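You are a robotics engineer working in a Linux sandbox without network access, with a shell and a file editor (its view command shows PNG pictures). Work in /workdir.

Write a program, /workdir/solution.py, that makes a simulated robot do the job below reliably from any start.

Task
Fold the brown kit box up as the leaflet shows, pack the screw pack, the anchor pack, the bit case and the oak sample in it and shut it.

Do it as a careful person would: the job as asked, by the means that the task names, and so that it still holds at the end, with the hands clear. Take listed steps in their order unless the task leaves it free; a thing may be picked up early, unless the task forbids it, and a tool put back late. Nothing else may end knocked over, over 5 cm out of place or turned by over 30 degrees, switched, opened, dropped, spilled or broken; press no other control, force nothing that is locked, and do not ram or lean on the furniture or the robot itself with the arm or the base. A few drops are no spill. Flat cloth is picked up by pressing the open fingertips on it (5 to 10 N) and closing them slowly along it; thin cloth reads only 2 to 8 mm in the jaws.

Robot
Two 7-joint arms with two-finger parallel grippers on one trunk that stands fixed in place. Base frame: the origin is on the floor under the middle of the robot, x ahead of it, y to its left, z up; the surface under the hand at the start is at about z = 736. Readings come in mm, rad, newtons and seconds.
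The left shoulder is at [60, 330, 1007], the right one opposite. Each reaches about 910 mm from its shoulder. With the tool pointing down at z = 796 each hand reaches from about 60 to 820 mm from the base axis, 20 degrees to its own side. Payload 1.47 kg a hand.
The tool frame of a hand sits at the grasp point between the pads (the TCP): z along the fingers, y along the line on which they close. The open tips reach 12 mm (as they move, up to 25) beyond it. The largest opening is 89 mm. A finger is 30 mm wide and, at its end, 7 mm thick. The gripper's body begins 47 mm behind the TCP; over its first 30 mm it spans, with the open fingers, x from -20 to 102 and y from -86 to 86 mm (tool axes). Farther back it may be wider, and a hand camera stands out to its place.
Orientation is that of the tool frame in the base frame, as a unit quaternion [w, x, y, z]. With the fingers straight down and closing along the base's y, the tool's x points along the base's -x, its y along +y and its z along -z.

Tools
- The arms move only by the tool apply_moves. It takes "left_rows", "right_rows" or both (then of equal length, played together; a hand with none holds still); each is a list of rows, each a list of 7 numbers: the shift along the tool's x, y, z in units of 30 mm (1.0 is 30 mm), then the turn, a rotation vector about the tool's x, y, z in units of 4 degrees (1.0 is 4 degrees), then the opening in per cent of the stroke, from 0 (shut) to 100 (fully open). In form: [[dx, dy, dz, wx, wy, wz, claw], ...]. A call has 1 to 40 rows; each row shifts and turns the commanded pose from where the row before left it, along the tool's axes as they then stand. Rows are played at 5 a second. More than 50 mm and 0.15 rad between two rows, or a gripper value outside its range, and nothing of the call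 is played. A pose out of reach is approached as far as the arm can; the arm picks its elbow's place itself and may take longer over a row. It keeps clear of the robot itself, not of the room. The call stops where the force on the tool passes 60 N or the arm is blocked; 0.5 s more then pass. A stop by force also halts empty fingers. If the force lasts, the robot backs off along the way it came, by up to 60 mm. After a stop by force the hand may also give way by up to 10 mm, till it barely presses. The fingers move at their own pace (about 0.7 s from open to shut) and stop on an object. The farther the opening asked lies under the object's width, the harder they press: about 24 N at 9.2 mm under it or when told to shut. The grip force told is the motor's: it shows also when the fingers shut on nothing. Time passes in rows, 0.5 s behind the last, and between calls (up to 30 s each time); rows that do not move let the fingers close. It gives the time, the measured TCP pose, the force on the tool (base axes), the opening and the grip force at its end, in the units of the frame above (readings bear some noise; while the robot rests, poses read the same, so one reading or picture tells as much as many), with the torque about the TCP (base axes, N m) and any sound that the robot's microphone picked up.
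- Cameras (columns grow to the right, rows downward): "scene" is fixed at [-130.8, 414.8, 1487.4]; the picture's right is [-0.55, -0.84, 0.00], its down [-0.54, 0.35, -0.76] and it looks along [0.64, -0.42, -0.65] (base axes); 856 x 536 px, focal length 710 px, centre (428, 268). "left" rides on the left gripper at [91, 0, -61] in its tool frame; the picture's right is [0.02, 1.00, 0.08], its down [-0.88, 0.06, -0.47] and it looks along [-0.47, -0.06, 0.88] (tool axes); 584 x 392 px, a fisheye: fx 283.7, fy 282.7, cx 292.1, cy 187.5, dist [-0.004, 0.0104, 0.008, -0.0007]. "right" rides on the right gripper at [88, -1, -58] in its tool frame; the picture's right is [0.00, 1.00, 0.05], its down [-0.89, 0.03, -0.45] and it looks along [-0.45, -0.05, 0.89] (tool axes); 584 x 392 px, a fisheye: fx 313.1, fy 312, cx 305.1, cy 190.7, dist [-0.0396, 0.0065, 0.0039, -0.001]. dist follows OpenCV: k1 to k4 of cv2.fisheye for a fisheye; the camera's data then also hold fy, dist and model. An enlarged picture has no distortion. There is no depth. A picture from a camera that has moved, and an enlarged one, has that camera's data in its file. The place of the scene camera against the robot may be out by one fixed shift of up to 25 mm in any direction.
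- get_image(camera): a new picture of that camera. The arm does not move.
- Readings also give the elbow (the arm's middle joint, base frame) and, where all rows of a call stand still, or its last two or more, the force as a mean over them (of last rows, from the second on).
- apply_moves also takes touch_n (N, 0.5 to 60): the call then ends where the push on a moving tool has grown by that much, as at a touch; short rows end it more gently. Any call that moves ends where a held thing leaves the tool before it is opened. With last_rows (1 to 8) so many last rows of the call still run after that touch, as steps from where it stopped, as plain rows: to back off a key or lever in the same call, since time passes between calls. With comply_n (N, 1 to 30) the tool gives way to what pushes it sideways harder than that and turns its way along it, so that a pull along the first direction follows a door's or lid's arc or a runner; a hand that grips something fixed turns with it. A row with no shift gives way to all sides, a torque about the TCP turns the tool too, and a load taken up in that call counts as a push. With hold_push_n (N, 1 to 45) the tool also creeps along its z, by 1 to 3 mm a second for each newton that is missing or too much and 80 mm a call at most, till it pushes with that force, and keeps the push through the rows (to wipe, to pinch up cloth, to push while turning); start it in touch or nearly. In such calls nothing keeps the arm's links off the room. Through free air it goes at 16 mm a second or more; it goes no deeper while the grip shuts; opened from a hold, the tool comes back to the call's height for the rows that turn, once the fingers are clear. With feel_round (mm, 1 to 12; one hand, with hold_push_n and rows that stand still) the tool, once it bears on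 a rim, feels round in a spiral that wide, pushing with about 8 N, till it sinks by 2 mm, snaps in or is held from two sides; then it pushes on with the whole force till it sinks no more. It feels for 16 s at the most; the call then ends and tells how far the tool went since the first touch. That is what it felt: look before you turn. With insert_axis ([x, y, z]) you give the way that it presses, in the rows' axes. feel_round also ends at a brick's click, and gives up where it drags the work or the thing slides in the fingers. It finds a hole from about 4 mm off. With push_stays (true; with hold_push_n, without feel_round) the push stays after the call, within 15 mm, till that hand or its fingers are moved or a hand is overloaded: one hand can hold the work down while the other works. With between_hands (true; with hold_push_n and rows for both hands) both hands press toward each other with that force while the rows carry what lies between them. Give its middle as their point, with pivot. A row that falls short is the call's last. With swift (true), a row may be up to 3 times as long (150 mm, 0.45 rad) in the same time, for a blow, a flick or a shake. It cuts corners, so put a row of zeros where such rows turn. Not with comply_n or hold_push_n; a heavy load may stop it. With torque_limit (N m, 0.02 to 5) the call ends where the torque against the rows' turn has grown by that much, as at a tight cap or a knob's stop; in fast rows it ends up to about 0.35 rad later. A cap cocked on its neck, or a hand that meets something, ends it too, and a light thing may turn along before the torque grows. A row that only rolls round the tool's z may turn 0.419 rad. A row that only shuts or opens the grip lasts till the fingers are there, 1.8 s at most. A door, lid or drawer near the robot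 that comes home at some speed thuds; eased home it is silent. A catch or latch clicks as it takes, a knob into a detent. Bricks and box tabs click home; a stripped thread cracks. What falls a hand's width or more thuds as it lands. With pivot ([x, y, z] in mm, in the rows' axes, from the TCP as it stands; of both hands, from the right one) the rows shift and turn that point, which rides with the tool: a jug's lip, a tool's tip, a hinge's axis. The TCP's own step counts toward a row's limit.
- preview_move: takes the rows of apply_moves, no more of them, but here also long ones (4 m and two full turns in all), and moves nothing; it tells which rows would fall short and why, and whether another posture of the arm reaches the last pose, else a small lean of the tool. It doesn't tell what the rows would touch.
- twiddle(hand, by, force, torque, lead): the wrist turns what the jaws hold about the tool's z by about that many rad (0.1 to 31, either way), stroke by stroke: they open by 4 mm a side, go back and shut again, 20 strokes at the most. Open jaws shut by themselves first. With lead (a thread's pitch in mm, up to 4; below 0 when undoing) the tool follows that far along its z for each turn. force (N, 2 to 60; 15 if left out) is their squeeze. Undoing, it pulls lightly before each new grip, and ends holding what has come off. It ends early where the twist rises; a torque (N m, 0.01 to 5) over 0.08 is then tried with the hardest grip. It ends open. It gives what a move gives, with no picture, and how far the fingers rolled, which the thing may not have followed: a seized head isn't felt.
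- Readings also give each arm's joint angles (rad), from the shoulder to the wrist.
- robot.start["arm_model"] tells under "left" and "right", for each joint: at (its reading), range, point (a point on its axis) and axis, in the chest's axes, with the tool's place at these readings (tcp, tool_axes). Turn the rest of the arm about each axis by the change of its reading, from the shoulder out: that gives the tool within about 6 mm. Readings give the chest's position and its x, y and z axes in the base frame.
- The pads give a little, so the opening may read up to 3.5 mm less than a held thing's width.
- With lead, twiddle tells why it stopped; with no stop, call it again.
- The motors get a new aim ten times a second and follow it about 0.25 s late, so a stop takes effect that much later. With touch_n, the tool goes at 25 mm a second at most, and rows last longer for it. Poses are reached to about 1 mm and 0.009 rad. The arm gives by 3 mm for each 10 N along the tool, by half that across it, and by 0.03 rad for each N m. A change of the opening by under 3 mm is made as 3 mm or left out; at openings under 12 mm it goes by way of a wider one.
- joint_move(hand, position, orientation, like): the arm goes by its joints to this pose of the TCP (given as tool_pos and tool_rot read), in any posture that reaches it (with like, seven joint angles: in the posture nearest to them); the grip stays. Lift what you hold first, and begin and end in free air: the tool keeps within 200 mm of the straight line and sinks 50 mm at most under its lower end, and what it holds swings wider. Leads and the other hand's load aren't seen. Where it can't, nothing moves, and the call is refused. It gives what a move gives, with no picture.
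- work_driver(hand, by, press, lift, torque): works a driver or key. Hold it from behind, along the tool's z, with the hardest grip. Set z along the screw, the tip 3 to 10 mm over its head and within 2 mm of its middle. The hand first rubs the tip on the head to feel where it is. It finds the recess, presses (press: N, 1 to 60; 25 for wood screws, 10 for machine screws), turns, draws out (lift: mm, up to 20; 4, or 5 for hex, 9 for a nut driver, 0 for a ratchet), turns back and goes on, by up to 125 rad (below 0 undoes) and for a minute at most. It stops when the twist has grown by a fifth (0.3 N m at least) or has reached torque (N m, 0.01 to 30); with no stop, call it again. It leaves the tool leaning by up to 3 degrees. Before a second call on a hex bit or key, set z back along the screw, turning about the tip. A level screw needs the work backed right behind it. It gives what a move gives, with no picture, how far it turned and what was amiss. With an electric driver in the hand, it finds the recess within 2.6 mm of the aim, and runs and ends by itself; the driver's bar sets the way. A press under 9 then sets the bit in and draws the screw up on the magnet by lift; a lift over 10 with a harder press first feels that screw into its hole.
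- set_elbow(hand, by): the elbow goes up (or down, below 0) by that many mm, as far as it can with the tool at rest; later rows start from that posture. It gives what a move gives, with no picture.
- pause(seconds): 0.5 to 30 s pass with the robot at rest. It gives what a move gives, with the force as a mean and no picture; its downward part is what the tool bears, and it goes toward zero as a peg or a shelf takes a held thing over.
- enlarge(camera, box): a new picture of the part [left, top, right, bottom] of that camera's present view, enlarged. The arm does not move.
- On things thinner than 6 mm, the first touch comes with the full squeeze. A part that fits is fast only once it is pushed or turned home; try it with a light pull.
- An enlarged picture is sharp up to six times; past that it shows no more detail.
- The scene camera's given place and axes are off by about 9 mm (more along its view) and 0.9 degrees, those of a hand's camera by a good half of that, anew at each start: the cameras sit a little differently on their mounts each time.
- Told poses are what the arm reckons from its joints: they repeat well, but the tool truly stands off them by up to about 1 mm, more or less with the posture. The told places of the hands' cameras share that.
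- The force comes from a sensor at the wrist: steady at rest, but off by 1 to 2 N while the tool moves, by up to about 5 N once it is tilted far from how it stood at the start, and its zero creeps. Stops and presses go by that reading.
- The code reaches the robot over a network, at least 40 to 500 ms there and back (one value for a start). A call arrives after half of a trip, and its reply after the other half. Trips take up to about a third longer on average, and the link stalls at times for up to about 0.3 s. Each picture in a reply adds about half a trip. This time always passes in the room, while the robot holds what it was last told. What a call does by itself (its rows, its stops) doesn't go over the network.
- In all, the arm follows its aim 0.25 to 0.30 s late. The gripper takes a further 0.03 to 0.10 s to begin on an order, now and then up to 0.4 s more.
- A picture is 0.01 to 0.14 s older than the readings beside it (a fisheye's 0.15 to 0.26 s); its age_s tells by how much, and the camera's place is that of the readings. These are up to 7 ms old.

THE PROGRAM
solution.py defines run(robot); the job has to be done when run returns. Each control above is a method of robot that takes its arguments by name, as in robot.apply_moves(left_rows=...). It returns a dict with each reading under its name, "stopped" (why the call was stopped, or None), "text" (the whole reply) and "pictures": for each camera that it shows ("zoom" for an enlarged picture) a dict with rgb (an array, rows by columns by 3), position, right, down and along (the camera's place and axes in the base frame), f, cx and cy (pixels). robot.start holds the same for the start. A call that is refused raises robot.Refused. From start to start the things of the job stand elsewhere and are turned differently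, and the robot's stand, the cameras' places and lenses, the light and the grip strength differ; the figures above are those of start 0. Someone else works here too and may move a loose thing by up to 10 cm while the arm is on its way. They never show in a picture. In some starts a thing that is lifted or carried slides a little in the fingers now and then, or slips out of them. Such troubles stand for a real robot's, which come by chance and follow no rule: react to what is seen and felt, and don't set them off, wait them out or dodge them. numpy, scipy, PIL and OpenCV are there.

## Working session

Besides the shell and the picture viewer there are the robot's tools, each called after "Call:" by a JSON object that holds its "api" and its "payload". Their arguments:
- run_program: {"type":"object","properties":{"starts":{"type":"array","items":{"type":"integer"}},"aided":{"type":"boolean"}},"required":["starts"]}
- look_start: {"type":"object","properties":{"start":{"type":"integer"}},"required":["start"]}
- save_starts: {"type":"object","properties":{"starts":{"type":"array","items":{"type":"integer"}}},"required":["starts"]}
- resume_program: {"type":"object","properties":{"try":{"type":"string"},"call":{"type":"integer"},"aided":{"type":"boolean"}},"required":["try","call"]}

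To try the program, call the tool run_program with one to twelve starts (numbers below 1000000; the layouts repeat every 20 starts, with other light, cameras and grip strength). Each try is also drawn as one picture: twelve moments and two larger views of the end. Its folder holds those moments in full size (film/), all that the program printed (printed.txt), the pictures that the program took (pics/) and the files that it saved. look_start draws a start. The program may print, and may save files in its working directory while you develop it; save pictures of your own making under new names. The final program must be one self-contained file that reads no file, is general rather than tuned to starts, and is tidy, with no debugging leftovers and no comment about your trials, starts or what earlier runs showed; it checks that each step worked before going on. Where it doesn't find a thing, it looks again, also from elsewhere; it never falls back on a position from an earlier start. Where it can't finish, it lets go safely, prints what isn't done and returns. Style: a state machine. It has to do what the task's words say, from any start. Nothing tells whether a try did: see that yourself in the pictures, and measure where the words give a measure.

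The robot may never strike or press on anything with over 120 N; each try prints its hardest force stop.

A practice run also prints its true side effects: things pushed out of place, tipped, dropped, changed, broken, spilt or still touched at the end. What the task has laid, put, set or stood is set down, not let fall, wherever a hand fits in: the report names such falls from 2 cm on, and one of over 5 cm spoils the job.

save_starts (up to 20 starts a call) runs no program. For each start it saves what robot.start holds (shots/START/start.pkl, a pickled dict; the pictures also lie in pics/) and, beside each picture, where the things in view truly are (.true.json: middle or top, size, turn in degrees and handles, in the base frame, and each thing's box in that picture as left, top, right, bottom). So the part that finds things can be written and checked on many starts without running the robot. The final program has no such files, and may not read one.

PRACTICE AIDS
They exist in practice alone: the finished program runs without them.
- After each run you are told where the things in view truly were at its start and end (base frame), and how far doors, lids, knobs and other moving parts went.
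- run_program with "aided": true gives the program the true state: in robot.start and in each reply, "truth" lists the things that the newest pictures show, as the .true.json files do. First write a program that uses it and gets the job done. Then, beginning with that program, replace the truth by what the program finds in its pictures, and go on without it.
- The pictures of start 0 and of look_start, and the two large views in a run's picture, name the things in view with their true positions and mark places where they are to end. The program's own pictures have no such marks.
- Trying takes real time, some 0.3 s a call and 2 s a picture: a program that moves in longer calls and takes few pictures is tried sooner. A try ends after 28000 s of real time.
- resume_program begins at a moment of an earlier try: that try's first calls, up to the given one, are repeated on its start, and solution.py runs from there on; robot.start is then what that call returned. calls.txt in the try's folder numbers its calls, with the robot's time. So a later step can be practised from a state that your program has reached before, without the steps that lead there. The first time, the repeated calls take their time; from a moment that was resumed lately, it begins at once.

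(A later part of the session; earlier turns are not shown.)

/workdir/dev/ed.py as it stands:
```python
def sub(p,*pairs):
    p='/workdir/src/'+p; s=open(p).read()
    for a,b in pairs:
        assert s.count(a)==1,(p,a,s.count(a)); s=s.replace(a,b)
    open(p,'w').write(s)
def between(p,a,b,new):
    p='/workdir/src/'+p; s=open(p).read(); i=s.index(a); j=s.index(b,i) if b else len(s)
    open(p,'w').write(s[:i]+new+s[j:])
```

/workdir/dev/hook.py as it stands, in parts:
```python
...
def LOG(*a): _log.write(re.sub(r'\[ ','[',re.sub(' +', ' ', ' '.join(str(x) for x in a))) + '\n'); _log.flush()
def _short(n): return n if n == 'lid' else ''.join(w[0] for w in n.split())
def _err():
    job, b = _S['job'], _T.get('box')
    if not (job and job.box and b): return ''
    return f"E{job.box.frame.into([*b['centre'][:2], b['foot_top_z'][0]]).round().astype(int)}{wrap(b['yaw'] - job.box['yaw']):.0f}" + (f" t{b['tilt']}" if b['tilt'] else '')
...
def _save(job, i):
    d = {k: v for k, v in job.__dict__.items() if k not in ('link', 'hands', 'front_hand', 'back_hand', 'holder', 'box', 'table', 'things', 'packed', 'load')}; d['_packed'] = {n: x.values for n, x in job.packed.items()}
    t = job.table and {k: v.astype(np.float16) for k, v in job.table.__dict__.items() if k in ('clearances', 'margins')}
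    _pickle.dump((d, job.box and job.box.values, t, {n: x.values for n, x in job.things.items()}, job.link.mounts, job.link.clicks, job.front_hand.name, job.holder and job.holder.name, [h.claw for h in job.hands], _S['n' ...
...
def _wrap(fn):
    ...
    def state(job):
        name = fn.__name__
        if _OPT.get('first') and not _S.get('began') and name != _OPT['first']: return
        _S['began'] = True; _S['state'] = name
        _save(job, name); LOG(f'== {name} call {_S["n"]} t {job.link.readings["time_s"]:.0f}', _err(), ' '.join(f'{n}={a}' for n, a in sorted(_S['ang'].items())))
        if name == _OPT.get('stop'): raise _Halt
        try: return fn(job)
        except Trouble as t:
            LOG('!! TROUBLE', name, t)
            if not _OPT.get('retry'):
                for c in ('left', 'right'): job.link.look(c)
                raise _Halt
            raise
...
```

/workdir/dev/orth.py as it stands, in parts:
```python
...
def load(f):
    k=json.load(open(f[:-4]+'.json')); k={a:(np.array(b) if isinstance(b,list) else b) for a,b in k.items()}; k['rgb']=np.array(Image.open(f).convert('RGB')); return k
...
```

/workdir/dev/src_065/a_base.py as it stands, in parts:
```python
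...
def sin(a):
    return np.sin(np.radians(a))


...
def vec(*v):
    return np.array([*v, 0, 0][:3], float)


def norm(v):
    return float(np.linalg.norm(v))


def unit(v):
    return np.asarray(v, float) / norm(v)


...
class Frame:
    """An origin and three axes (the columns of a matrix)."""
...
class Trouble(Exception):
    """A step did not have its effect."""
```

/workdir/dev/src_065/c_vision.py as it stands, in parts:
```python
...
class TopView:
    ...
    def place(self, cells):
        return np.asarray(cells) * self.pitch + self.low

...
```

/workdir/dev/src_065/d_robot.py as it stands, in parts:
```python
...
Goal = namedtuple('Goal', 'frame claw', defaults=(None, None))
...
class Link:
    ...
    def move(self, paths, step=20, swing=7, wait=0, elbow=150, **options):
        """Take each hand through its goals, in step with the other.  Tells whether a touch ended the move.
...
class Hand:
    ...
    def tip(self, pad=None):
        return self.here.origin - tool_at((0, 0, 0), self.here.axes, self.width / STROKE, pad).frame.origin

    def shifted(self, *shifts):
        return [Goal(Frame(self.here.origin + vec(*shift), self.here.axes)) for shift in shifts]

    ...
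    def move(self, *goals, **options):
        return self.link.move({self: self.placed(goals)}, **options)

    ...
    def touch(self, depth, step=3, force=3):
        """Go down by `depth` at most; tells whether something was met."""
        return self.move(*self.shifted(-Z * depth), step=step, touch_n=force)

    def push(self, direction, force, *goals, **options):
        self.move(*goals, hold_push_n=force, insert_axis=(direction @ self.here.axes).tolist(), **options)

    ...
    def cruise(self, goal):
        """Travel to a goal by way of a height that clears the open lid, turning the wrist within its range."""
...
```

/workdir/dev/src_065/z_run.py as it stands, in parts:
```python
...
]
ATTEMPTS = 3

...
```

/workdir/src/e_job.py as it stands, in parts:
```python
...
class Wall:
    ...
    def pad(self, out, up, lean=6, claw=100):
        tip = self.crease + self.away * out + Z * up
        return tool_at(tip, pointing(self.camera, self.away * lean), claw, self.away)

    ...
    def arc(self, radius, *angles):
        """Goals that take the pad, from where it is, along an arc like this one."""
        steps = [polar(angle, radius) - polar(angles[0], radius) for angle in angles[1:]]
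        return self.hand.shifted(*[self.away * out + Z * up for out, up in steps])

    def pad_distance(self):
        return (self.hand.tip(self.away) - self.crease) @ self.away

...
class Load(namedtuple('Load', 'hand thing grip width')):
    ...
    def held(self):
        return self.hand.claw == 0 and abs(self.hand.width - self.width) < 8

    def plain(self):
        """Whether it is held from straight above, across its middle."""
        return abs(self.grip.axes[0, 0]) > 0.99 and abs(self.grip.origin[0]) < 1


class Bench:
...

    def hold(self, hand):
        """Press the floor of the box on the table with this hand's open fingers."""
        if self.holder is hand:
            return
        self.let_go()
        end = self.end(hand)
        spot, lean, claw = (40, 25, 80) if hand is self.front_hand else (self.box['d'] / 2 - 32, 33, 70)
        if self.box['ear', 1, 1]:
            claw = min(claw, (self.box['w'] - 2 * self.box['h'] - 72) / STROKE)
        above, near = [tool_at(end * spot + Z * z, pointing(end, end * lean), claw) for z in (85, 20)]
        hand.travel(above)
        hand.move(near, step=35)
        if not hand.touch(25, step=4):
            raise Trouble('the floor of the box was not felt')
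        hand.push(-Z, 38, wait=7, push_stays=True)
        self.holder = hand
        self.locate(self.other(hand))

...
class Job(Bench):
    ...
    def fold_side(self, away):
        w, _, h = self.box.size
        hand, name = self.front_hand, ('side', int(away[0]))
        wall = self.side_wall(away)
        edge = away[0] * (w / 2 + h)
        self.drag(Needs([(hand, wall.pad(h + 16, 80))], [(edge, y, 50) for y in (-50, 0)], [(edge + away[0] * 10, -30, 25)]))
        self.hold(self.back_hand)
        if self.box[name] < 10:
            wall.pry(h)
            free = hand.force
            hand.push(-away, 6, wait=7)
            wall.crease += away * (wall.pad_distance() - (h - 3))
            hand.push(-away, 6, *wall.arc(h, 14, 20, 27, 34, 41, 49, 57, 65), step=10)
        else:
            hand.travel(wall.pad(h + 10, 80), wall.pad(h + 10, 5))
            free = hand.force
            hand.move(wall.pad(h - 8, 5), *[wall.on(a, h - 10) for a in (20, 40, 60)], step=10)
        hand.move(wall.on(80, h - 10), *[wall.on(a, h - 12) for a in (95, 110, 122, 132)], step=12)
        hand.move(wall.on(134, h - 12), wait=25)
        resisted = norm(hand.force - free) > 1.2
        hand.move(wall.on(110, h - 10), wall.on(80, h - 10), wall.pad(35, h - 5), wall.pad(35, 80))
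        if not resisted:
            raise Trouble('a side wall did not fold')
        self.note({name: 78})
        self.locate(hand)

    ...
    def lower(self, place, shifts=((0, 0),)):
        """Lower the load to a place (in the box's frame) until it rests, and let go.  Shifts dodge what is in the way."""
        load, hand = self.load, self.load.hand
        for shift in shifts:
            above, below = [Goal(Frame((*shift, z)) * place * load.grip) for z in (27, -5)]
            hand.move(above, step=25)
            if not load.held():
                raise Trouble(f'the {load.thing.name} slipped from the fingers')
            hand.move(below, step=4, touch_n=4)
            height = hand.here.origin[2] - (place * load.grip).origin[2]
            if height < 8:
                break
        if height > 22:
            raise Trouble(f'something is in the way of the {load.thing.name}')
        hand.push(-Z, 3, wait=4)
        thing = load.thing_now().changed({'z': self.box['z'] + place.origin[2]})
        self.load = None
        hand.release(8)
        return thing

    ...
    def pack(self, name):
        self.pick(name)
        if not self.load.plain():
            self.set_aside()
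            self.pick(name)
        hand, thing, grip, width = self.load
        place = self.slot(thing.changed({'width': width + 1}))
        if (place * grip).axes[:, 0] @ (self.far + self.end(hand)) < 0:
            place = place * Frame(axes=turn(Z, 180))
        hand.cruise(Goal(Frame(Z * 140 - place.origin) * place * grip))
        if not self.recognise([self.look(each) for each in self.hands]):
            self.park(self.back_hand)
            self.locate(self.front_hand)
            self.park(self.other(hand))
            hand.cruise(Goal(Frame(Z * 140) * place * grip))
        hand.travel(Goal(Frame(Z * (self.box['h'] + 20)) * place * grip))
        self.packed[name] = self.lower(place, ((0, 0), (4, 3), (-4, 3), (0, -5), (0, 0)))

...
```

```bash
cd /workdir && dev/s . 'pry|fold_side|!!' 130; dev/b from=065_start222:shut_lid
```

```text
# runs/066_start237
86 pry:3 F [116.9 -30.5 84.4] f[0 0 0] w89 el50 E[-1 0 0]0 
87 pry:4 F [116.4 -29.9 12.4] f[0 0 0] w89 E[-1 0 0]0 
88 pry:9 F [115.7 -30.4 4.4] f[0 0 0] w89 E[-1 0 0]0 
89 pry:11 F [108.9 -29.9 4. ] f[3 0 7] w89 E[-1 0 0]0 
90 pry:12 F [98.6 -31.3 6.6] f[8 -1 -1] w89 rs=3 E[-10 1 0]-1 
91 pry:16 F [81.8 -30.2 38.9] f[0 0 0] w89 rs=0 E[-11 1 0]-1 
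92 pry:18 F [106.5 -29.6 8.8] f[0 0 0] w89 E[-11 1 0]-1 
93 pry:9 F [106.2 -29.6 4.8] f[0 0 0] w89 E[-11 1 0]-1 
94 pry:11 F [100.1 -28.9 4.3] f[3 0 8] w89 E[-11 1 0]-1 
95 pry:12 F [90.6 -31.1 7.2] f[9 -2 -1] w89 rs=4 E[-18 3 0]-3 
96 pry:16 F [72.9 -29.9 39.7] f[0 0 0] w89 rs=12 E[-19 3 0]-3 
97 pry:18 F [98. -29.7 9.2] f[0 0 0] w89 E[-18 3 0]-3 
98 pry:9 F [97.9 -29.9 4.7] f[0 1 1] w89 E[-18 3 0]-3 
99 pry:11 F [90.6 -30.1 4.5] f[2 -1 6] w89 E[-18 3 0]-3 
100 pry:12 F [79.7 -31.7 7.5] f[13 -2 2] w89 rs=16 E[-25 6 0]-4 
!! TROUBLE fold_near_side the box gave way
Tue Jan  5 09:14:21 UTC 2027
resume runs/065_start222 call 418
```

Call:
{"api": "resume_program", "payload": {"try": "065_start222", "call": 345, "aided": true}}

```text
start 222: the program ran to its end; ended at 648 s after 39 calls; force stops 0; side effects: none; picture: runs/067_start222/film.png
truly, at the start (base frame, mm): brown kit box middle [498.0, 156.0, 748.0], turned -167.0 degrees; screw pack middle [618.0, -263.0, 756.0], turned -82.0 degrees; brown kit box inside top [498.0, 155.0, 749.0], turned -167.0 degrees; anchor pack middle [641.0, 471.0, 756.0], turned -150.0 degrees; bit case middle [451.0, -201.0, 754.0], turned 8.0 degrees; oak sample middle [553.0, 408.0, 755.0], turned -153.0 degrees; brown kit box right lid wing middle [426.0, -73.0, 748.0], turned to 0.0 degrees (shut 90.0, open 0.0); brown kit box lid middle [544.0, -43.0, 748.0], turned to 0.0 degrees (shut 90.0, open 0.0); brown kit box right back ear middle [394.0, 25.0, 748.0], turned to 0.0 degrees (shut 90.0, open 0.0); brown kit box back wall middle [521.0, 54.0, 748.0], turned to -0.0 degrees (shut 90.0, open 0.0); brown kit box lid flap middle [565.0, -136.0, 748.0], turned to 0.0 degrees (shut 90.0,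 open 0.0); brown kit box right side middle [370.0, 127.0, 748.0], turned to 0.0 degrees (shut 90.0, open 0.0); brown kit box left lid wing middle [663.0, -19.0, 748.0], turned to 0.0 degrees (shut 90.0, open 0.0); brown kit box left back ear middle [649.0, 84.0, 748.0], turned to 0.0 degrees (shut 90.0, open 0.0); brown kit box inner wall middle [463.0, 308.0, 748.0], turned to -0.0 degrees (shut 90.0, open 0.0); brown kit box wall top middle [469.0, 284.0, 748.0], turned to -0.0 degrees (shut 90.0, open 0.0)
truly, at the end (base frame, mm): brown kit box inside top [476.0, 136.0, 749.0], turned 179.0 degrees; brown kit box wall top middle [477.0, 218.0, 792.0], turned to 89.1 degrees (shut 90.0, open 0.0); brown kit box back wall middle [475.0, 55.0, 770.0], turned to 87.3 degrees (shut 90.0, open 0.0); brown kit box front wall middle [477.0, 221.0, 770.0], turned to 89.3 degrees (shut 90.0, open 0.0); brown kit box inner wall middle [477.0, 214.0, 771.0], turned to 90.0 degrees (shut 90.0, open 0.0); brown kit box lid middle [476.0, 131.0, 789.0], turned to 95.1 degrees (shut 90.0, open 0.0); brown kit box right lid wing middle [371.0, 135.0, 772.0], turned to 87.6 degrees (shut 90.0, open 0.0); brown kit box left lid wing middle [581.0, 132.0, 772.0], turned to 87.7 degrees (shut 90.0, open 0.0); brown kit box right side middle [367.0, 140.0, 770.0], turned to 89.7 degrees (shut 90.0, open 0.0); brown kit box left side middle [585.0, 137.0, 770.0], turned to 89.6 degrees (shut 90.0, open 0.0)
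truly, parts that move: brown kit box right lid wing turns from 90 (shut) to 0 (open) degrees: 0 at the start, -0.1 to 163.8 on the way, 87.6 at the end; brown kit box lid turns from 90 (shut) to 0 (open) degrees: 0 at the start, -0.6 to 95.1 on the way, 95.1 at the end; brown kit box right back ear turns from 90 (shut) to 0 (open) degrees: 0 at the start, 0 to 157.2 on the way, 89.4 at the end; brown kit box back wall turns from 90 (shut) to 0 (open) degrees: -0 at the start, -0 to 90.6 on the way, 87.3 at the end; brown kit box lid flap turns from 90 (shut) to 0 (open) degrees: 0 at the start, -0.5 to 100.1 on the way, 84.5 at the end; brown kit box right side turns from 90 (shut) to 0 (open) degrees: 0 at the start, 0 to 132.9 on the way, 89.7 at the end; brown kit box left lid wing turns from 90 (shut) to 0 (open) degrees: 0 at the start, 0 to 163.3 on the way, 87.7 at the end; brown kit box left back ear turns from 90 (shut) to 0 (open) degrees: 0 at the start, 0 to 157.7 on the way, 89.4 at the end
```

```bash
cd /workdir && dev/s . 'shut_lid:(2[5-9]|3)|!!|END' 150
```

```text
# runs/067_start222
433 shut_lid:25 B [-0.1 61.2 71.6] f[-1 3 2] w63 bw=91 lid=38 E[0 -2 0]-0 scr[63 -19 13]-89/0 bit[-4 49 11]1/0 
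434 shut_lid:26 B [0.5 56.7 62.4] f[1 2 1] w72 lid=53 E[0 -2 0]-0 
435 shut_lid:27 F [0.1 -71.2 156.4] f[1 -1 1] w0 E[-1 -2 0]-0 oak[-5 -20 12]90/0 
436 shut_lid:30 F [0.3 -70.7 136.5] f[1 -2 2] w0 lf=46 E[-1 -2 0]-0 
437 shut_lid:30 F [-0.7 -68.4 127.9] f[0 -3 3] w0 lf=59 lid=55 E[-1 -2 0]-0 
438 shut_lid:30 F [0.3 -64.8 116.5] f[0 -4 3] w0 bw=86 lf=70 lid=62 E[0 -1 0]1 
439 shut_lid:30 F [0. -61. 110.8] f[0 -5 4] w0 bw=83 lf=79 lid=66 E[0 -1 0]1 
440 shut_lid:30 F [0.2 -60. 106.7] f[1 -7 5] w0 lf=87 E[0 -1 0]1 
441 shut_lid:33 F [-0.4 -65.5 78.8] f[0 -8 3] w0 B [-1. 54.9 54.9] f[1 8 1] w71 bw=85 lf=99 lid=75 E[-1 0 0]1 scr[62 -16 13]-89/0 bit[-5 52 11]2/0 oak
442 shut_lid:33 F [0.1 -69.5 65.9] f[0 -8 1] w0 B [-0.3 52.8 52.3] f[1 9 0] w71 lid=78 E[-1 0 0]1 
443 shut_lid:33 F [0.4 -71.3 57.2] f[0 -10 1] w0 B [-0.2 51.7 50.3] f[0 9 0] w72 bw=87 lid=81 E[0 0 0]1 
444 shut_lid:33 F [-0.3 -73.2 51.7] f[0 -10 -2] w0 B [-1. 51. 50.8] f[2 10 2] w72 lf=96 lid=84 E[-1 1 0]1 t1 
445 shut_lid:34 F [-0.1 -92. 58.9] f[1 -1 1] w0 lf=90 E[0 -7 0]1 scr[64 -24 13]-89/0 anc[-65 -23 13]-89/0 bit[-3 45 11]1/0 oak[-4 -24 12]90/0 
446 shut_lid:34 F [-0.6 -98.2 56.5] f[1 -1 1] w0 E[0 -7 0]1 
447 shut_lid:36 B [0.5 47.4 50.9] f[2 -2 5] w70 E[0 -6 0]1 
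448 shut_lid:36 B [-0.5 52.2 42.1] f[1 0 4] w69 lf=85 lid=94 E[-2 0 0]-0 scr[62 -18 13]-89/0 anc[-67 -17 13]90/0 bit[-5 51 11]1/0 oak[-6 -18 12]90/0 
449 shut_lid:36 B [-1. 51.5 41.9] f[2 0 3] w69 E[-2 0 0]-0 
450 shut_lid:37 B [-0.2 92.4 139.3] f[0 1 0] w68 E[-1 1 0]-0 
== END call 457 t 648 E[1 -1 0]-0 bw=87 fw=89 iw=90 lbe=89 lf=85 lfe=90 lid=94 llw=89 ls=89 rbe=89 rfe=90 rlw=89 rs=90 wt=89
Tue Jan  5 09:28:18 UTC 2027
```

```bash
cd /workdir && python3 - <<'E'
exec(open('dev/ed.py').read())
sub('e_job.py',
('''    def hold(self, hand):
        """Press the floor of the box on the table with this hand's open fingers."""
        if self.holder is hand:
            return
''','''    def hold(self, hand, brace=vec()):
        """Press the floor of the box on the table with this hand's open fingers, braced by a shift against a coming push."""
        if self.holder is hand and not brace.any():
            return
'''),
("        hand.push(-Z, 38, wait=7, push_stays=True)\n","        hand.push(-Z, 38, *[Goal()] * 5, *hand.shifted(brace), step=4, wait=3, push_stays=True)\n"),
("""        self.hold(self.back_hand)
        if self.box[name] < 10:""","""        self.hold(self.back_hand, away * 10 - self.far * 6)
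        if self.box[name] < 10:"""),
)
s=open('dev/hook.py').read()
s=s.replace("_save(job, name); LOG(","_S[name] = _S.get(name, 0) + 1; _save(job, name + (str(_S[name]) if _S[name] > 1 else '')); LOG(")
open('dev/hook.py','w').write(s)
E
dev/b retry stop=roll_front_wall
```

```text
(no output)
```

Call:
{"api": "run_program", "payload": {"starts": [237,239,225], "aided": true}}

```text
start 237: the program ran to its end; ended at 334 s after 159 calls; force stops 0; side effects: kit box is still touched; picture: runs/068_start237/film.png
truly, at the start (base frame, mm): brown kit box middle [430.0, 271.0, 734.0], turned -171.0 degrees; screw pack middle [633.0, -189.0, 741.0], turned 149.0 degrees; brown kit box inside top [430.0, 270.0, 735.0], turned -171.0 degrees; anchor pack middle [365.0, 520.0, 742.0], turned -167.0 degrees; bit case middle [411.0, -159.0, 740.0], turned 18.0 degrees; oak sample middle [646.0, 513.0, 741.0], turned -22.0 degrees; brown kit box inner wall middle [408.0, 417.0, 734.0], turned to 0.0 degrees (shut 90.0, open 0.0); brown kit box wall top middle [412.0, 393.0, 734.0], turned to -0.0 degrees (shut 90.0, open 0.0); brown kit box front wall middle [416.0, 367.0, 734.0], turned to -0.0 degrees (shut 90.0, open 0.0); brown kit box left front ear middle [545.0, 392.0, 734.0], turned to -0.0 degrees (shut 90.0, open 0.0); brown kit box lid flap middle [471.0, -1.0, 734.0], turned to 0.0 degrees (shut 90.0, open 0.0); brown kit box right lid wing middle [339.0, 64.0, 734.0], turned to 0.0 degrees (shut 90.0, open 0.0); brown kit box left side middle [560.0, 291.0, 734.0], turned to 0.0 degrees (shut 90.0, open 0.0); brown kit box lid middle [458.0, 85.0, 734.0], turned to 0.0 degrees (shut 90.0, open 0.0); brown kit box right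 front ear middle [285.0, 353.0, 734.0], turned to -0.0 degrees (shut 90.0, open 0.0); brown kit box right back ear middle [315.0, 157.0, 734.0], turned to 0.0 degrees (shut 90.0, open 0.0)
truly, at the end (base frame, mm): brown kit box middle [443.0, 182.0, 734.0], turned -179.0 degrees; screw pack middle [633.0, -189.0, 741.0], turned 149.0 degrees; brown kit box inside top [443.0, 181.0, 735.0], turned -179.0 degrees; anchor pack middle [365.0, 520.0, 742.0], turned -167.0 degrees; bit case middle [410.0, -165.0, 740.0], turned 13.0 degrees; oak sample middle [646.0, 513.0, 741.0], turned -22.0 degrees; brown kit box back wall middle [445.0, 85.0, 734.0], turned to 0.2 degrees (shut 90.0, open 0.0); brown kit box right back ear middle [353.0, 110.0, 762.0], turned to 92.2 degrees (shut 90.0, open 0.0); brown kit box left back ear middle [535.0, 112.0, 762.0], turned to 88.4 degrees (shut 90.0, open 0.0); brown kit box inner wall middle [440.0, 294.0, 790.0], turned to 1.4 degrees (shut 90.0, open 0.0); brown kit box right side middle [327.0, 180.0, 755.0], turned to 73.7 degrees (shut 90.0, open 0.0); brown kit box left side middle [558.0, 185.0, 755.0], turned to 74.4 degrees (shut 90.0, open 0.0); brown kit box lid middle [447.0, -6.0, 734.0], turned to -0.2 degrees (shut 90.0, open 0.0); brown kit box wall top middle [441.0, 292.0, 765.0], turned to 45.1 degrees (shut 90.0, open 0.0); brown kit box front wall middle [441.0, 274.0, 748.0], turned to 38.4 degrees (shut 90.0, open 0.0); brown kit box right front ear middle [355.0, 258.0, 764.0], turned to 77.8 degrees (shut 90.0, open 0.0)
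truly, parts that move: brown kit box inner wall turns from 90 (shut) to 0 (open) degrees: 0 at the start, -0.5 to 14.2 on the way, 1.4 at the end; brown kit box wall top turns from 90 (shut) to 0 (open) degrees: -0 at the start, -0.8 to 87.4 on the way, 45.1 at the end; brown kit box front wall turns from 90 (shut) to 0 (open) degrees: -0 at the start, -0 to 77 on the way, 38.4 at the end; brown kit box left front ear turns from 90 (shut) to 0 (open) degrees: -0 at the start, -0.1 to 150.6 on the way, 77.8 at the end; brown kit box lid flap turns from 90 (shut) to 0 (open) degrees: 0 at the start, 0 to 0 on the way, -0 at the end; brown kit box right lid wing turns from 90 (shut) to 0 (open) degrees: 0 at the start, 0 to 0 on the way, 0 at the end; brown kit box left side turns from 90 (shut) to 0 (open) degrees: 0 at the start, 0 to 134.1 on the way, 74.4 at the end; brown kit box lid turns from 90 (shut) to 0 (open) degrees: 0 at the start, -0.3 to 0 on the way, -0.2 at the end

start 239: the program ran to its end; ended at 315 s after 167 calls; force stops 0; side effects: kit box is still touched; picture: runs/068_start239/film.png
truly, at the start (base frame, mm): brown kit box middle [410.0, 167.0, 740.0], turned 169.0 degrees; screw pack middle [589.0, 433.0, 748.0], turned -69.0 degrees; brown kit box inside top [410.0, 165.0, 742.0], turned 169.0 degrees; anchor pack middle [465.0, -294.0, 748.0], turned -85.0 degrees; bit case middle [363.0, -195.0, 747.0], turned 153.0 degrees; oak sample middle [588.0, 560.0, 748.0], turned 90.0 degrees; brown kit box left lid wing middle [485.0, -65.0, 740.0], turned to 0.0 degrees (shut 90.0, open 0.0); brown kit box lid middle [371.0, -40.0, 740.0], turned to 0.0 degrees (shut 90.0, open 0.0); brown kit box left back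 ear middle [515.0, 37.0, 740.0], turned to 0.0 degrees (shut 90.0, open 0.0); brown kit box back wall middle [390.0, 61.0, 740.0], turned to -0.0 degrees (shut 90.0, open 0.0); brown kit box lid flap middle [352.0, -136.0, 740.0], turned to 0.0 degrees (shut 90.0, open 0.0); brown kit box right lid wing middle [255.0, -21.0, 740.0], turned to 0.0 degrees (shut 90.0, open 0.0); brown kit box left side middle [535.0, 143.0, 740.0], turned to 0.0 degrees (shut 90.0, open 0.0); brown kit box inner wall middle [441.0, 328.0, 740.0], turned to -0.0 degrees (shut 90.0, open 0.0); brown kit box right back ear middle [265.0, 85.0, 740.0], turned to 0.0 degrees (shut 90.0, open 0.0); brown kit box wall top middle [436.0, 300.0, 740.0], turned to -0.0 degrees (shut 90.0, open 0.0)
truly, at the end (base frame, mm): brown kit box middle [444.0, 176.0, 740.0], turned -180.0 degrees; screw pack middle [589.0, 433.0, 748.0], turned -69.0 degrees; brown kit box inside top [444.0, 174.0, 742.0], turned -180.0 degrees; bit case middle [363.0, -195.0, 747.0], turned 153.0 degrees; oak sample middle [588.0, 560.0, 748.0], turned 90.0 degrees; brown kit box back wall middle [445.0, 69.0, 740.0], turned to 0.0 degrees (shut 90.0, open 0.0); brown kit box right back ear middle [362.0, 97.0, 772.0], turned to 90.4 degrees (shut 90.0, open 0.0); brown kit box left back ear middle [528.0, 98.0, 772.0], turned to 90.0 degrees (shut 90.0, open 0.0); brown kit box inner wall middle [443.0, 289.0, 809.0], turned to 0.4 degrees (shut 90.0, open 0.0); brown kit box right side middle [334.0, 175.0, 764.0], turned to 72.6 degrees (shut 90.0, open 0.0); brown kit box left side middle [554.0, 177.0, 764.0], turned to 73.4 degrees (shut 90.0, open 0.0); brown kit box wall top middle [443.0, 291.0, 781.0],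 turned to 46.8 degrees (shut 90.0, open 0.0); brown kit box lid middle [446.0, -34.0, 740.0], turned to -0.0 degrees (shut 90.0, open 0.0); brown kit box front wall middle [444.0, 275.0, 759.0], turned to 48.7 degrees (shut 90.0, open 0.0); brown kit box right front ear middle [361.0, 261.0, 773.0], turned to 77.1 degrees (shut 90.0, open 0.0); brown kit box left front ear middle [526.0, 263.0, 772.0], turned to 76.6 degrees (shut 90.0, open 0.0)
truly, parts that move: brown kit box left lid wing turns from 90 (shut) to 0 (open) degrees: 0 at the start, 0 to 0 on the way, 0 at the end; brown kit box lid turns from 90 (shut) to 0 (open) degrees: 0 at the start, 0 to 0 on the way, -0 at the end; brown kit box left back ear turns from 90 (shut) to 0 (open) degrees: 0 at the start, -2.4 to 156.8 on the way, 90 at the end; brown kit box back wall turns from 90 (shut) to 0 (open) degrees: -0 at the start, -0 to -0 on the way, 0 at the end; brown kit box lid flap turns from 90 (shut) to 0 (open) degrees: 0 at the start, 0 to 0 on the way, -0 at the end; brown kit box right lid wing turns from 90 (shut) to 0 (open) degrees: 0 at the start, 0 to 0 on the way, 0 at the end; brown kit box left side turns from 90 (shut) to 0 (open) degrees: 0 at the start, 0 to 135.6 on the way, 73.4 at the end; brown kit box inner wall turns from 90 (shut) to 0 (open) degrees: -0 at the start, -1 to 12.7 on the way, 0.4 at the end

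start 225: the program ran to its end; ended at 353 s after 175 calls; force stops 0; side effects: kit box is still touched; picture: runs/068_start225/film.png
truly, at the start (base frame, mm): brown kit box middle [469.0, -77.0, 743.0], turned 25.0 degrees; screw pack middle [498.0, -368.0, 751.0], turned -87.0 degrees; brown kit box inside top [468.0, -76.0, 744.0], turned 25.0 degrees; anchor pack middle [392.0, 409.0, 750.0], turned -83.0 degrees; bit case middle [636.0, -404.0, 749.0], turned -64.0 degrees; oak sample middle [581.0, 394.0, 750.0], turned -132.0 degrees; brown kit box right lid wing middle [493.0, 163.0, 743.0], turned to 0.0 degrees (shut 90.0, open 0.0); brown kit box lid middle [383.0, 109.0, 743.0], turned to -0.0 degrees (shut 90.0, open 0.0); brown kit box lid flap middle [342.0, 196.0, 743.0], turned to 0.0 degrees (shut 90.0, open 0.0); brown kit box right back ear middle [546.0, 74.0, 743.0], turned to 0.0 degrees (shut 90.0, open 0.0); brown kit box back wall middle [425.0, 18.0, 743.0], turned to -0.0 degrees (shut 90.0, open 0.0); brown kit box left lid wing middle [270.0, 60.0, 743.0], turned to 0.0 degrees (shut 90.0, open 0.0); brown kit box left front ear middle [394.0, -232.0, 743.0], turned to -0.0 degrees (shut 90.0, open 0.0); brown kit box front wall middle [513.0, -173.0, 743.0], turned to -0.0 degrees (shut 90.0, open 0.0); brown kit box left side middle [348.0, -133.0, 743.0], turned to 0.0 degrees (shut 90.0, open 0.0); brown kit box wall top middle [525.0, -198.0, 743.0], turned to -0.0 degrees (shut 90.0, open 0.0)
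truly, at the end (base frame, mm): brown kit box middle [485.0, -86.0, 743.0], turned 0.0 degrees; screw pack middle [498.0, -368.0, 751.0], turned -87.0 degrees; brown kit box inside top [485.0, -84.0, 744.0], turned 0.0 degrees; anchor pack middle [392.0, 409.0, 750.0], turned -83.0 degrees; bit case middle [636.0, -404.0, 749.0], turned -64.0 degrees; oak sample middle [581.0, 394.0, 750.0], turned -132.0 degrees; brown kit box back wall middle [485.0, 19.0, 743.0], turned to 0.0 degrees (shut 90.0, open 0.0); brown kit box left back ear middle [395.0, -7.0, 773.0], turned to 89.0 degrees (shut 90.0, open 0.0); brown kit box right back ear middle [575.0, -8.0, 773.0], turned to 89.1 degrees (shut 90.0, open 0.0); brown kit box inner wall middle [484.0, -199.0, 808.0], turned to 0.3 degrees (shut 90.0, open 0.0); brown kit box left side middle [369.0, -85.0, 766.0], turned to 73.3 degrees (shut 90.0, open 0.0); brown kit box right side middle [600.0, -87.0, 766.0], turned to 74.8 degrees (shut 90.0, open 0.0); brown kit box wall top middle [484.0, -200.0, 781.0], turned to 45.3 degrees (shut 90.0, open 0.0); brown kit box lid middle [486.0, 119.0, 743.0], turned to -0.0 degrees (shut 90.0, open 0.0); brown kit box front wall middle [484.0, -184.0, 760.0], turned to 45.9 degrees (shut 90.0, open 0.0); brown kit box left front ear middle [397.0, -170.0, 774.0], turned to 76.9 degrees (shut 90.0, open 0.0)
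truly, parts that move: brown kit box right lid wing turns from 90 (shut) to 0 (open) degrees: 0 at the start, 0 to 0 on the way, 0 at the end; brown kit box lid turns from 90 (shut) to 0 (open) degrees: -0 at the start, -0.1 to -0 on the way, -0 at the end; brown kit box lid flap turns from 90 (shut) to 0 (open) degrees: 0 at the start, 0 to 0 on the way, -0 at the end; brown kit box right back ear turns from 90 (shut) to 0 (open) degrees: 0 at the start, -2.6 to 157.8 on the way, 89.1 at the end; brown kit box back wall turns from 90 (shut) to 0 (open) degrees: -0 at the start, -0 to 0.1 on the way, 0 at the end; brown kit box left lid wing turns from 90 (shut) to 0 (open) degrees: 0 at the start, 0 to 0 on the way, 0 at the end; brown kit box left front ear turns from 90 (shut) to 0 (open) degrees: -0 at the start, -0 to 150.8 on the way, 76.9 at the end; brown kit box front wall turns from 90 (shut) to 0 (open) degrees: -0 at the start, -0 to 85.8 on the way, 45.9 at the end
```

```bash
cd /workdir && dev/s . 'hold:14|pry:(12|16)|!!' 130
```

```text
# runs/068_start225
36 hold:14 B [4. 46.7 10.9] f[-9 5 38] w66 E[3 -3 -1]1 
45 pry:12 F [111.9 -32.4 6.9] f[12 0 0] w89 el-47 rs=3 E[0 -2 -1]-0 
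46 pry:16 F [94. -29.9 34.9] f[0 0 1] w89 el-45 rs=13 E[0 -3 -1]-0 
50 pry:12 F [108.3 -31.1 10. ] f[13 1 4] w89 rs=20 E[0 -3 -1]-0 
51 pry:16 F [90.2 -31.1 34.9] f[3 -1 0] w89 rs=58 E[0 -3 -1]-0 
78 hold:14 B [-3.1 46.7 10.2] f[3 2 38] w67 E[1 -2 -1]0 
86 pry:12 F [-110.9 -30.6 3.9] f[-14 0 5] w89 E[1 -1 -1]0 
87 pry:16 F [-96.8 -31.3 36.9] f[-8 -1 3] w89 ls=43 E[2 -1 -1]0 
114 hold:14 F [2.9 -39.5 8.3] f[-10 0 38] w75 E[0 0 -1]-0 
133 hold:14 B [2.5 47.3 10.8] f[-7 7 38] w53 el-48 E[1 -3 -1]-0 
152 pry:12 F [1.5 -136.6 4.3] f[0 -12 1] w89 E[1 -1 -1]0 
153 pry:16 F [0.3 -105.8 70.2] f[0 0 0] w88 fw=2 E[1 -1 -1]0 
157 pry:12 F [1.2 -135.7 4.5] f[1 -13 0] w89 E[2 0 -1]0 
158 pry:16 F [0.8 -106.8 71.4] f[0 -5 2] w89 fw=32 iw=12 wt=13 E[2 0 -1]0 
# runs/068_start237
25 hold:14 B [-7.9 34.9 10.6] f[6 3 37] w65 el-59 E[-9 -7 0]0 
33 pry:12 F [-107.7 -31.9 7.2] f[-12 -2 -1] w89 ls=4 E[0 -1 0]0 
34 pry:16 F [-94.3 -32.2 36.1] f[-7 -3 1] w89 ls=45 E[1 -1 0]1 
61 hold:14 B [1.9 37.2 9.9] f[-5 0 39] w67 el-79 E[-3 -5 0]1 
69 pry:12 F [81.4 -29.8 15.8] f[0 0 -1] w89 E[1 0 0]0 
!! TROUBLE fold_near_side the box gave way
76 hold:14 B [0.6 38.1 10.2] f[-6 0 38] w67 el-73 E[11 1 0]0 
84 pry:12 F [106.8 -30.9 4.9] f[12 0 -1] w89 E[-1 0 0]-1 
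85 pry:16 F [92.5 -30.9 36.5] f[6 0 1] w89 rs=46 E[-2 0 0]-1 
100 hold:14 F [-3.7 -39.3 8.3] f[6 2 36] w76 E[10 6 0]1 
119 hold:14 B [-3.7 39. 10.5] f[4 4 37] w60 el-64 E[-4 -5 0]0 
141 pry:12 F [-1.4 -122.1 4.5] f[-1 -12 2] w89 E[0 2 0]-0 
142 pry:16 F [-0.9 -96.4 65.8] f[-1 -5 0] w89 fw=30 iw=11 wt=12 E[-1 2 0]-0 
# runs/068_start239
24 hold:14 B [-1.6 49.5 10.5] f[7 10 37] w68 el-83 E[0 0 0]-0 
32 pry:12 F [-107.2 -31.4 7.8] f[-11 0 0] w89 ls=4 E[0 -1 0]-0 
33 pry:16 F [-88.2 -30.5 36.6] f[0 0 0] w89 ls=14 E[0 -2 0]-0 
37 pry:12 F [-103.6 -30.7 10.5] f[-14 1 4] w89 ls=22 E[-1 -2 0]1 
38 pry:16 F [-83.4 -31.1 36.1] f[-3 -1 -1] w89 ls=60 E[-1 -3 0]1 
65 hold:14 B [3.3 50. 10.3] f[-2 6 39] w68 el-60 E[0 -1 0]-0 
73 pry:12 F [106.8 -30. 3.9] f[14 0 6] w89 E[-1 -2 0]-0 
74 pry:16 F [91.9 -30.7 39.6] f[7 0 1] w89 rs=43 E[-1 -2 0]-0 
101 hold:14 F [-1.3 -40.2 8.2] f[8 2 38] w77 E[-1 -1 0]0 
120 hold:14 B [-1.1 50.4 10.3] f[8 11 38] w35 el-72 E[0 -1 0]0 
142 pry:12 F [-0.5 -142.9 5.4] f[0 -11 0] w89 E[0 -1 0]-0 
143 pry:16 F [0.8 -111.5 73. ] f[0 0 0] w89 fw=2 E[-1 -1 0]-0 
147 pry:12 F [-0.9 -143.2 5.2] f[1 -14 0] w89 E[-1 -1 0]-0 
148 pry:16 F [-0.5 -112.9 74.1] f[0 -5 2] w89 fw=31 iw=13 wt=14 E[-1 -1 0]-0 
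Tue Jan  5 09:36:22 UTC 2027
```

```bash
cd /workdir; sed -n '/^64 /,/^71 /p;/^80 /,/^85 /p' runs/068_start237/log.txt | cut -c1-120; echo; sed -n '/^28 /,/^42 /p' runs/068_start239/log.txt | cut -c1-120; sed -n '/^138 /,/^149 /p' runs/068_start239/log.txt | cut -c1-120
```

```text
64 locate:5 get_image E[-3 -5 0]1 
 fit share 0.53 sp 0.19 at [455.6 183.1 180.5] s-=81
65 pry:3 F [116.8 -30.5 84.2] f[0 0 0] w89 E[0 0 0]0 
66 pry:4 F [115.6 -29.9 12.1] f[0 0 -1] w89 E[1 0 0]0 
67 pry:9 F [115.9 -29.6 4.5] f[2 -1 5] w89 E[1 0 0]0 
68 pry:11 F [109.3 -30. 5.8] f[2 0 3] w89 E[1 0 0]0 
69 pry:12 F [81.4 -29.8 15.8] f[0 0 -1] w89 E[1 0 0]0 
!! TROUBLE fold_near_side the box gave way
70 withdraw:10 F [80.2 -30.2 129.6] f[0 0 -1] w89 E[1 0 0]0 
71 withdraw:10 B [16.1 46.8 46.2] f[0 0 0] w62 el-65 E[14 5 0]0 
80 pry:3 F [116.1 -30.2 84.6] f[0 0 0] w89 el54 E[0 1 0]0 
81 pry:4 F [116.3 -29.7 11.8] f[0 0 0] w89 E[0 1 0]0 
82 pry:9 F [116.5 -29.2 4.7] f[-1 1 1] w89 E[0 1 0]0 
83 pry:11 F [110.8 -29.7 4.6] f[2 0 8] w89 E[0 1 0]0 
84 pry:12 F [106.8 -30.9 4.9] f[12 0 -1] w89 E[-1 0 0]-1 
85 pry:16 F [92.5 -30.9 36.5] f[6 0 1] w89 rs=46 E[-2 0 0]-1 

28 pry:3 F [-114.7 -29.8 83.9] f[0 0 0] w89 E[0 0 0]-0 
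29 pry:4 F [-114.8 -30.7 12.5] f[1 1 0] w89 E[0 -1 0]-0 
30 pry:9 F [-114.8 -30.5 4.9] f[0 0 1] w89 E[0 -1 0]-0 
31 pry:11 F [-108.1 -30.9 5.7] f[-5 0 0] w89 E[0 -1 0]-0 
32 pry:12 F [-107.2 -31.4 7.8] f[-11 0 0] w89 ls=4 E[0 -1 0]-0 
33 pry:16 F [-88.2 -30.5 36.6] f[0 0 0] w89 ls=14 E[0 -2 0]-0 
34 pry:18 F [-114.9 -30.1 9. ] f[0 0 0] w89 E[0 -2 0]-0 
35 pry:9 F [-115. -30.1 4.8] f[0 0 2] w89 E[-1 -2 0]-0 
36 pry:11 F [-105.9 -30.1 4.9] f[-3 0 1] w89 E[-1 -2 0]-0 
37 pry:12 F [-103.6 -30.7 10.5] f[-14 1 4] w89 ls=22 E[-1 -2 0]1 
38 pry:16 F [-83.4 -31.1 36.1] f[-3 -1 -1] w89 ls=60 E[-1 -3 0]1 
39 pry:18 F [-110.6 -29.4 10.4] f[-1 0 0] w89 ls=28 E[-1 -3 0]1 
40 fold_side:10 F [-99.6 -29.3 12.4] f[-4 0 1] w89 ls=32 E[-1 -3 0]1 
41 fold_side:12 F [-74.7 -29.4 43.2] f[-3 0 -2] w89 ls=72 E[-1 -3 0]1 
42 fold_side:17 F [-30.2 -29.5 38.8] f[-4 0 1] w89 ls=133 E[-1 -3 0]1 
138 pry:3 F [-0.5 -148.5 84. ] f[0 0 0] w89 E[0 -1 0]-0 
139 pry:4 F [0. -148.6 12.3] f[0 0 0] w89 E[0 -1 0]-0 
140 pry:9 F [0.7 -149.1 5.8] f[0 0 -1] w89 E[0 -1 0]-0 
141 pry:11 F [-0.3 -143.3 5.5] f[-1 -6 0] w89 E[0 -1 0]-0 
142 pry:12 F [-0.5 -142.9 5.4] f[0 -11 0] w89 E[0 -1 0]-0 
143 pry:16 F [0.8 -111.5 73. ] f[0 0 0] w89 fw=2 E[-1 -1 0]-0 
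144 pry:18 F [0. -149.8 8.2] f[0 0 0] w89 E[-1 -1 0]-0 
145 pry:9 F [0.2 -149.8 5.7] f[1 0 0] w89 E[-1 -1 0]-0 
146 pry:11 F [-0.7 -143.6 5.3] f[1 -6 1] w89 E[-1 -1 0]-0 
147 pry:12 F [-0.9 -143.2 5.2] f[1 -14 0] w89 E[-1 -1 0]-0 
148 pry:16 F [-0.5 -112.9 74.1] f[0 -5 2] w89 fw=31 iw=13 wt=14 E[-1 -1 0]-0 
149 pry:18 F [0.8 -147.6 6.9] f[0 0 0] w89 fw=9 iw=0 wt=0 E[-1 -1 0]-0 
```

```bash
cd /workdir && python3 - <<'E'
exec(open('dev/ed.py').read())
between('e_job.py',"        for force in (12, 14, 16, 18):","        raise Trouble('the edge of the card did not lift')",
"""        for force in (14, 14, 16, 16, 18):
            free = hand.force
            hand.touch(hand.tip(self.away)[2] + 5, step=2)
            inward = -6 * self.away - Z * max(0, 1 - (hand.force - free)[2] / 4)
            hand.push(-self.away, 4, *hand.shifted(inward / 2, inward), wait=2)
            hand.push(unit(Z * rise - self.away), force, wait=7)
            edge = max(self.pad_distance(), length - 5)
            hand.move(*self.arc(length, 0, 4, 9, 15, 21, 28, 35, 41), wait=5)
            lifted = norm(hand.force - free) > 1.5
            hand.move(self.pad(edge + 16, length * sin(41)), self.pad(edge + 16, 8), self.pad(edge + 8, 4), step=25)
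            if lifted:
                return
""")
E
sed -n '/def pry/,/def seize/p' src/e_job.py; cat dev/ed.py
```

```text
    def pry(self, length):
        """Push on the edge of the flat wall and lift it by friction, so that it springs back to just off the table."""
        hand = self.hand
        hand.travel(self.pad(length + 6, 80))
        hand.move(self.pad(length + 6, 7), step=35)
        # An arm that pushes away from its shoulder sags on the table, unless it pushes upward too.
        rise = 0.4 * max(0, self.away @ unit((hand.site().into(hand.shoulder) - hand.tip()) * (1, 1, 0)))
        for force in (14, 14, 16, 16, 18):
            free = hand.force
            hand.touch(hand.tip(self.away)[2] + 5, step=2)
            inward = -6 * self.away - Z * max(0, 1 - (hand.force - free)[2] / 4)
            hand.push(-self.away, 4, *hand.shifted(inward / 2, inward), wait=2)
            hand.push(unit(Z * rise - self.away), force, wait=7)
            edge = max(self.pad_distance(), length - 5)
            hand.move(*self.arc(length, 0, 4, 9, 15, 21, 28, 35, 41), wait=5)
            lifted = norm(hand.force - free) > 1.5
            hand.move(self.pad(edge + 16, length * sin(41)), self.pad(edge + 16, 8), self.pad(edge + 8, 4), step=25)
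            if lifted:
                return
        raise Trouble('the edge of the card did not lift')

    def seize(self, length, radius):
def sub(p,*pairs):
    p='/workdir/src/'+p; s=open(p).read()
    for a,b in pairs:
        assert s.count(a)==1,(p,a,s.count(a)); s=s.replace(a,b)
    open(p,'w').write(s)
def between(p,a,b,new):
    p='/workdir/src/'+p; s=open(p).read(); i=s.index(a); j=s.index(b,i) if b else len(s)
    open(p,'w').write(s[:i]+new+s[j:])
```

```bash
cd /workdir && python3 - <<'E'
exec(open('dev/ed.py').read())
sub('e_job.py',
("""    def plain(self):
""","""    def check(self):
        if not self.held():
            raise Trouble(f'the {self.thing.name} slipped from the fingers')

    def plain(self):
"""),
("""            if not load.held():
                raise Trouble(f'the {load.thing.name} slipped from the fingers')
""","""            load.check()
"""),
("""        hand.cruise(Goal(Frame(Z * 140 - place.origin) * place * grip))
""","""        hand.cruise(Goal(Frame(Z * 140 - place.origin) * place * grip))
        self.load.check()
"""))
sub('z_run.py',("ATTEMPTS = 3","ATTEMPTS = 4"))
E
dev/b retry; cp -r src dev/src_069
```

```text
(no output)
```

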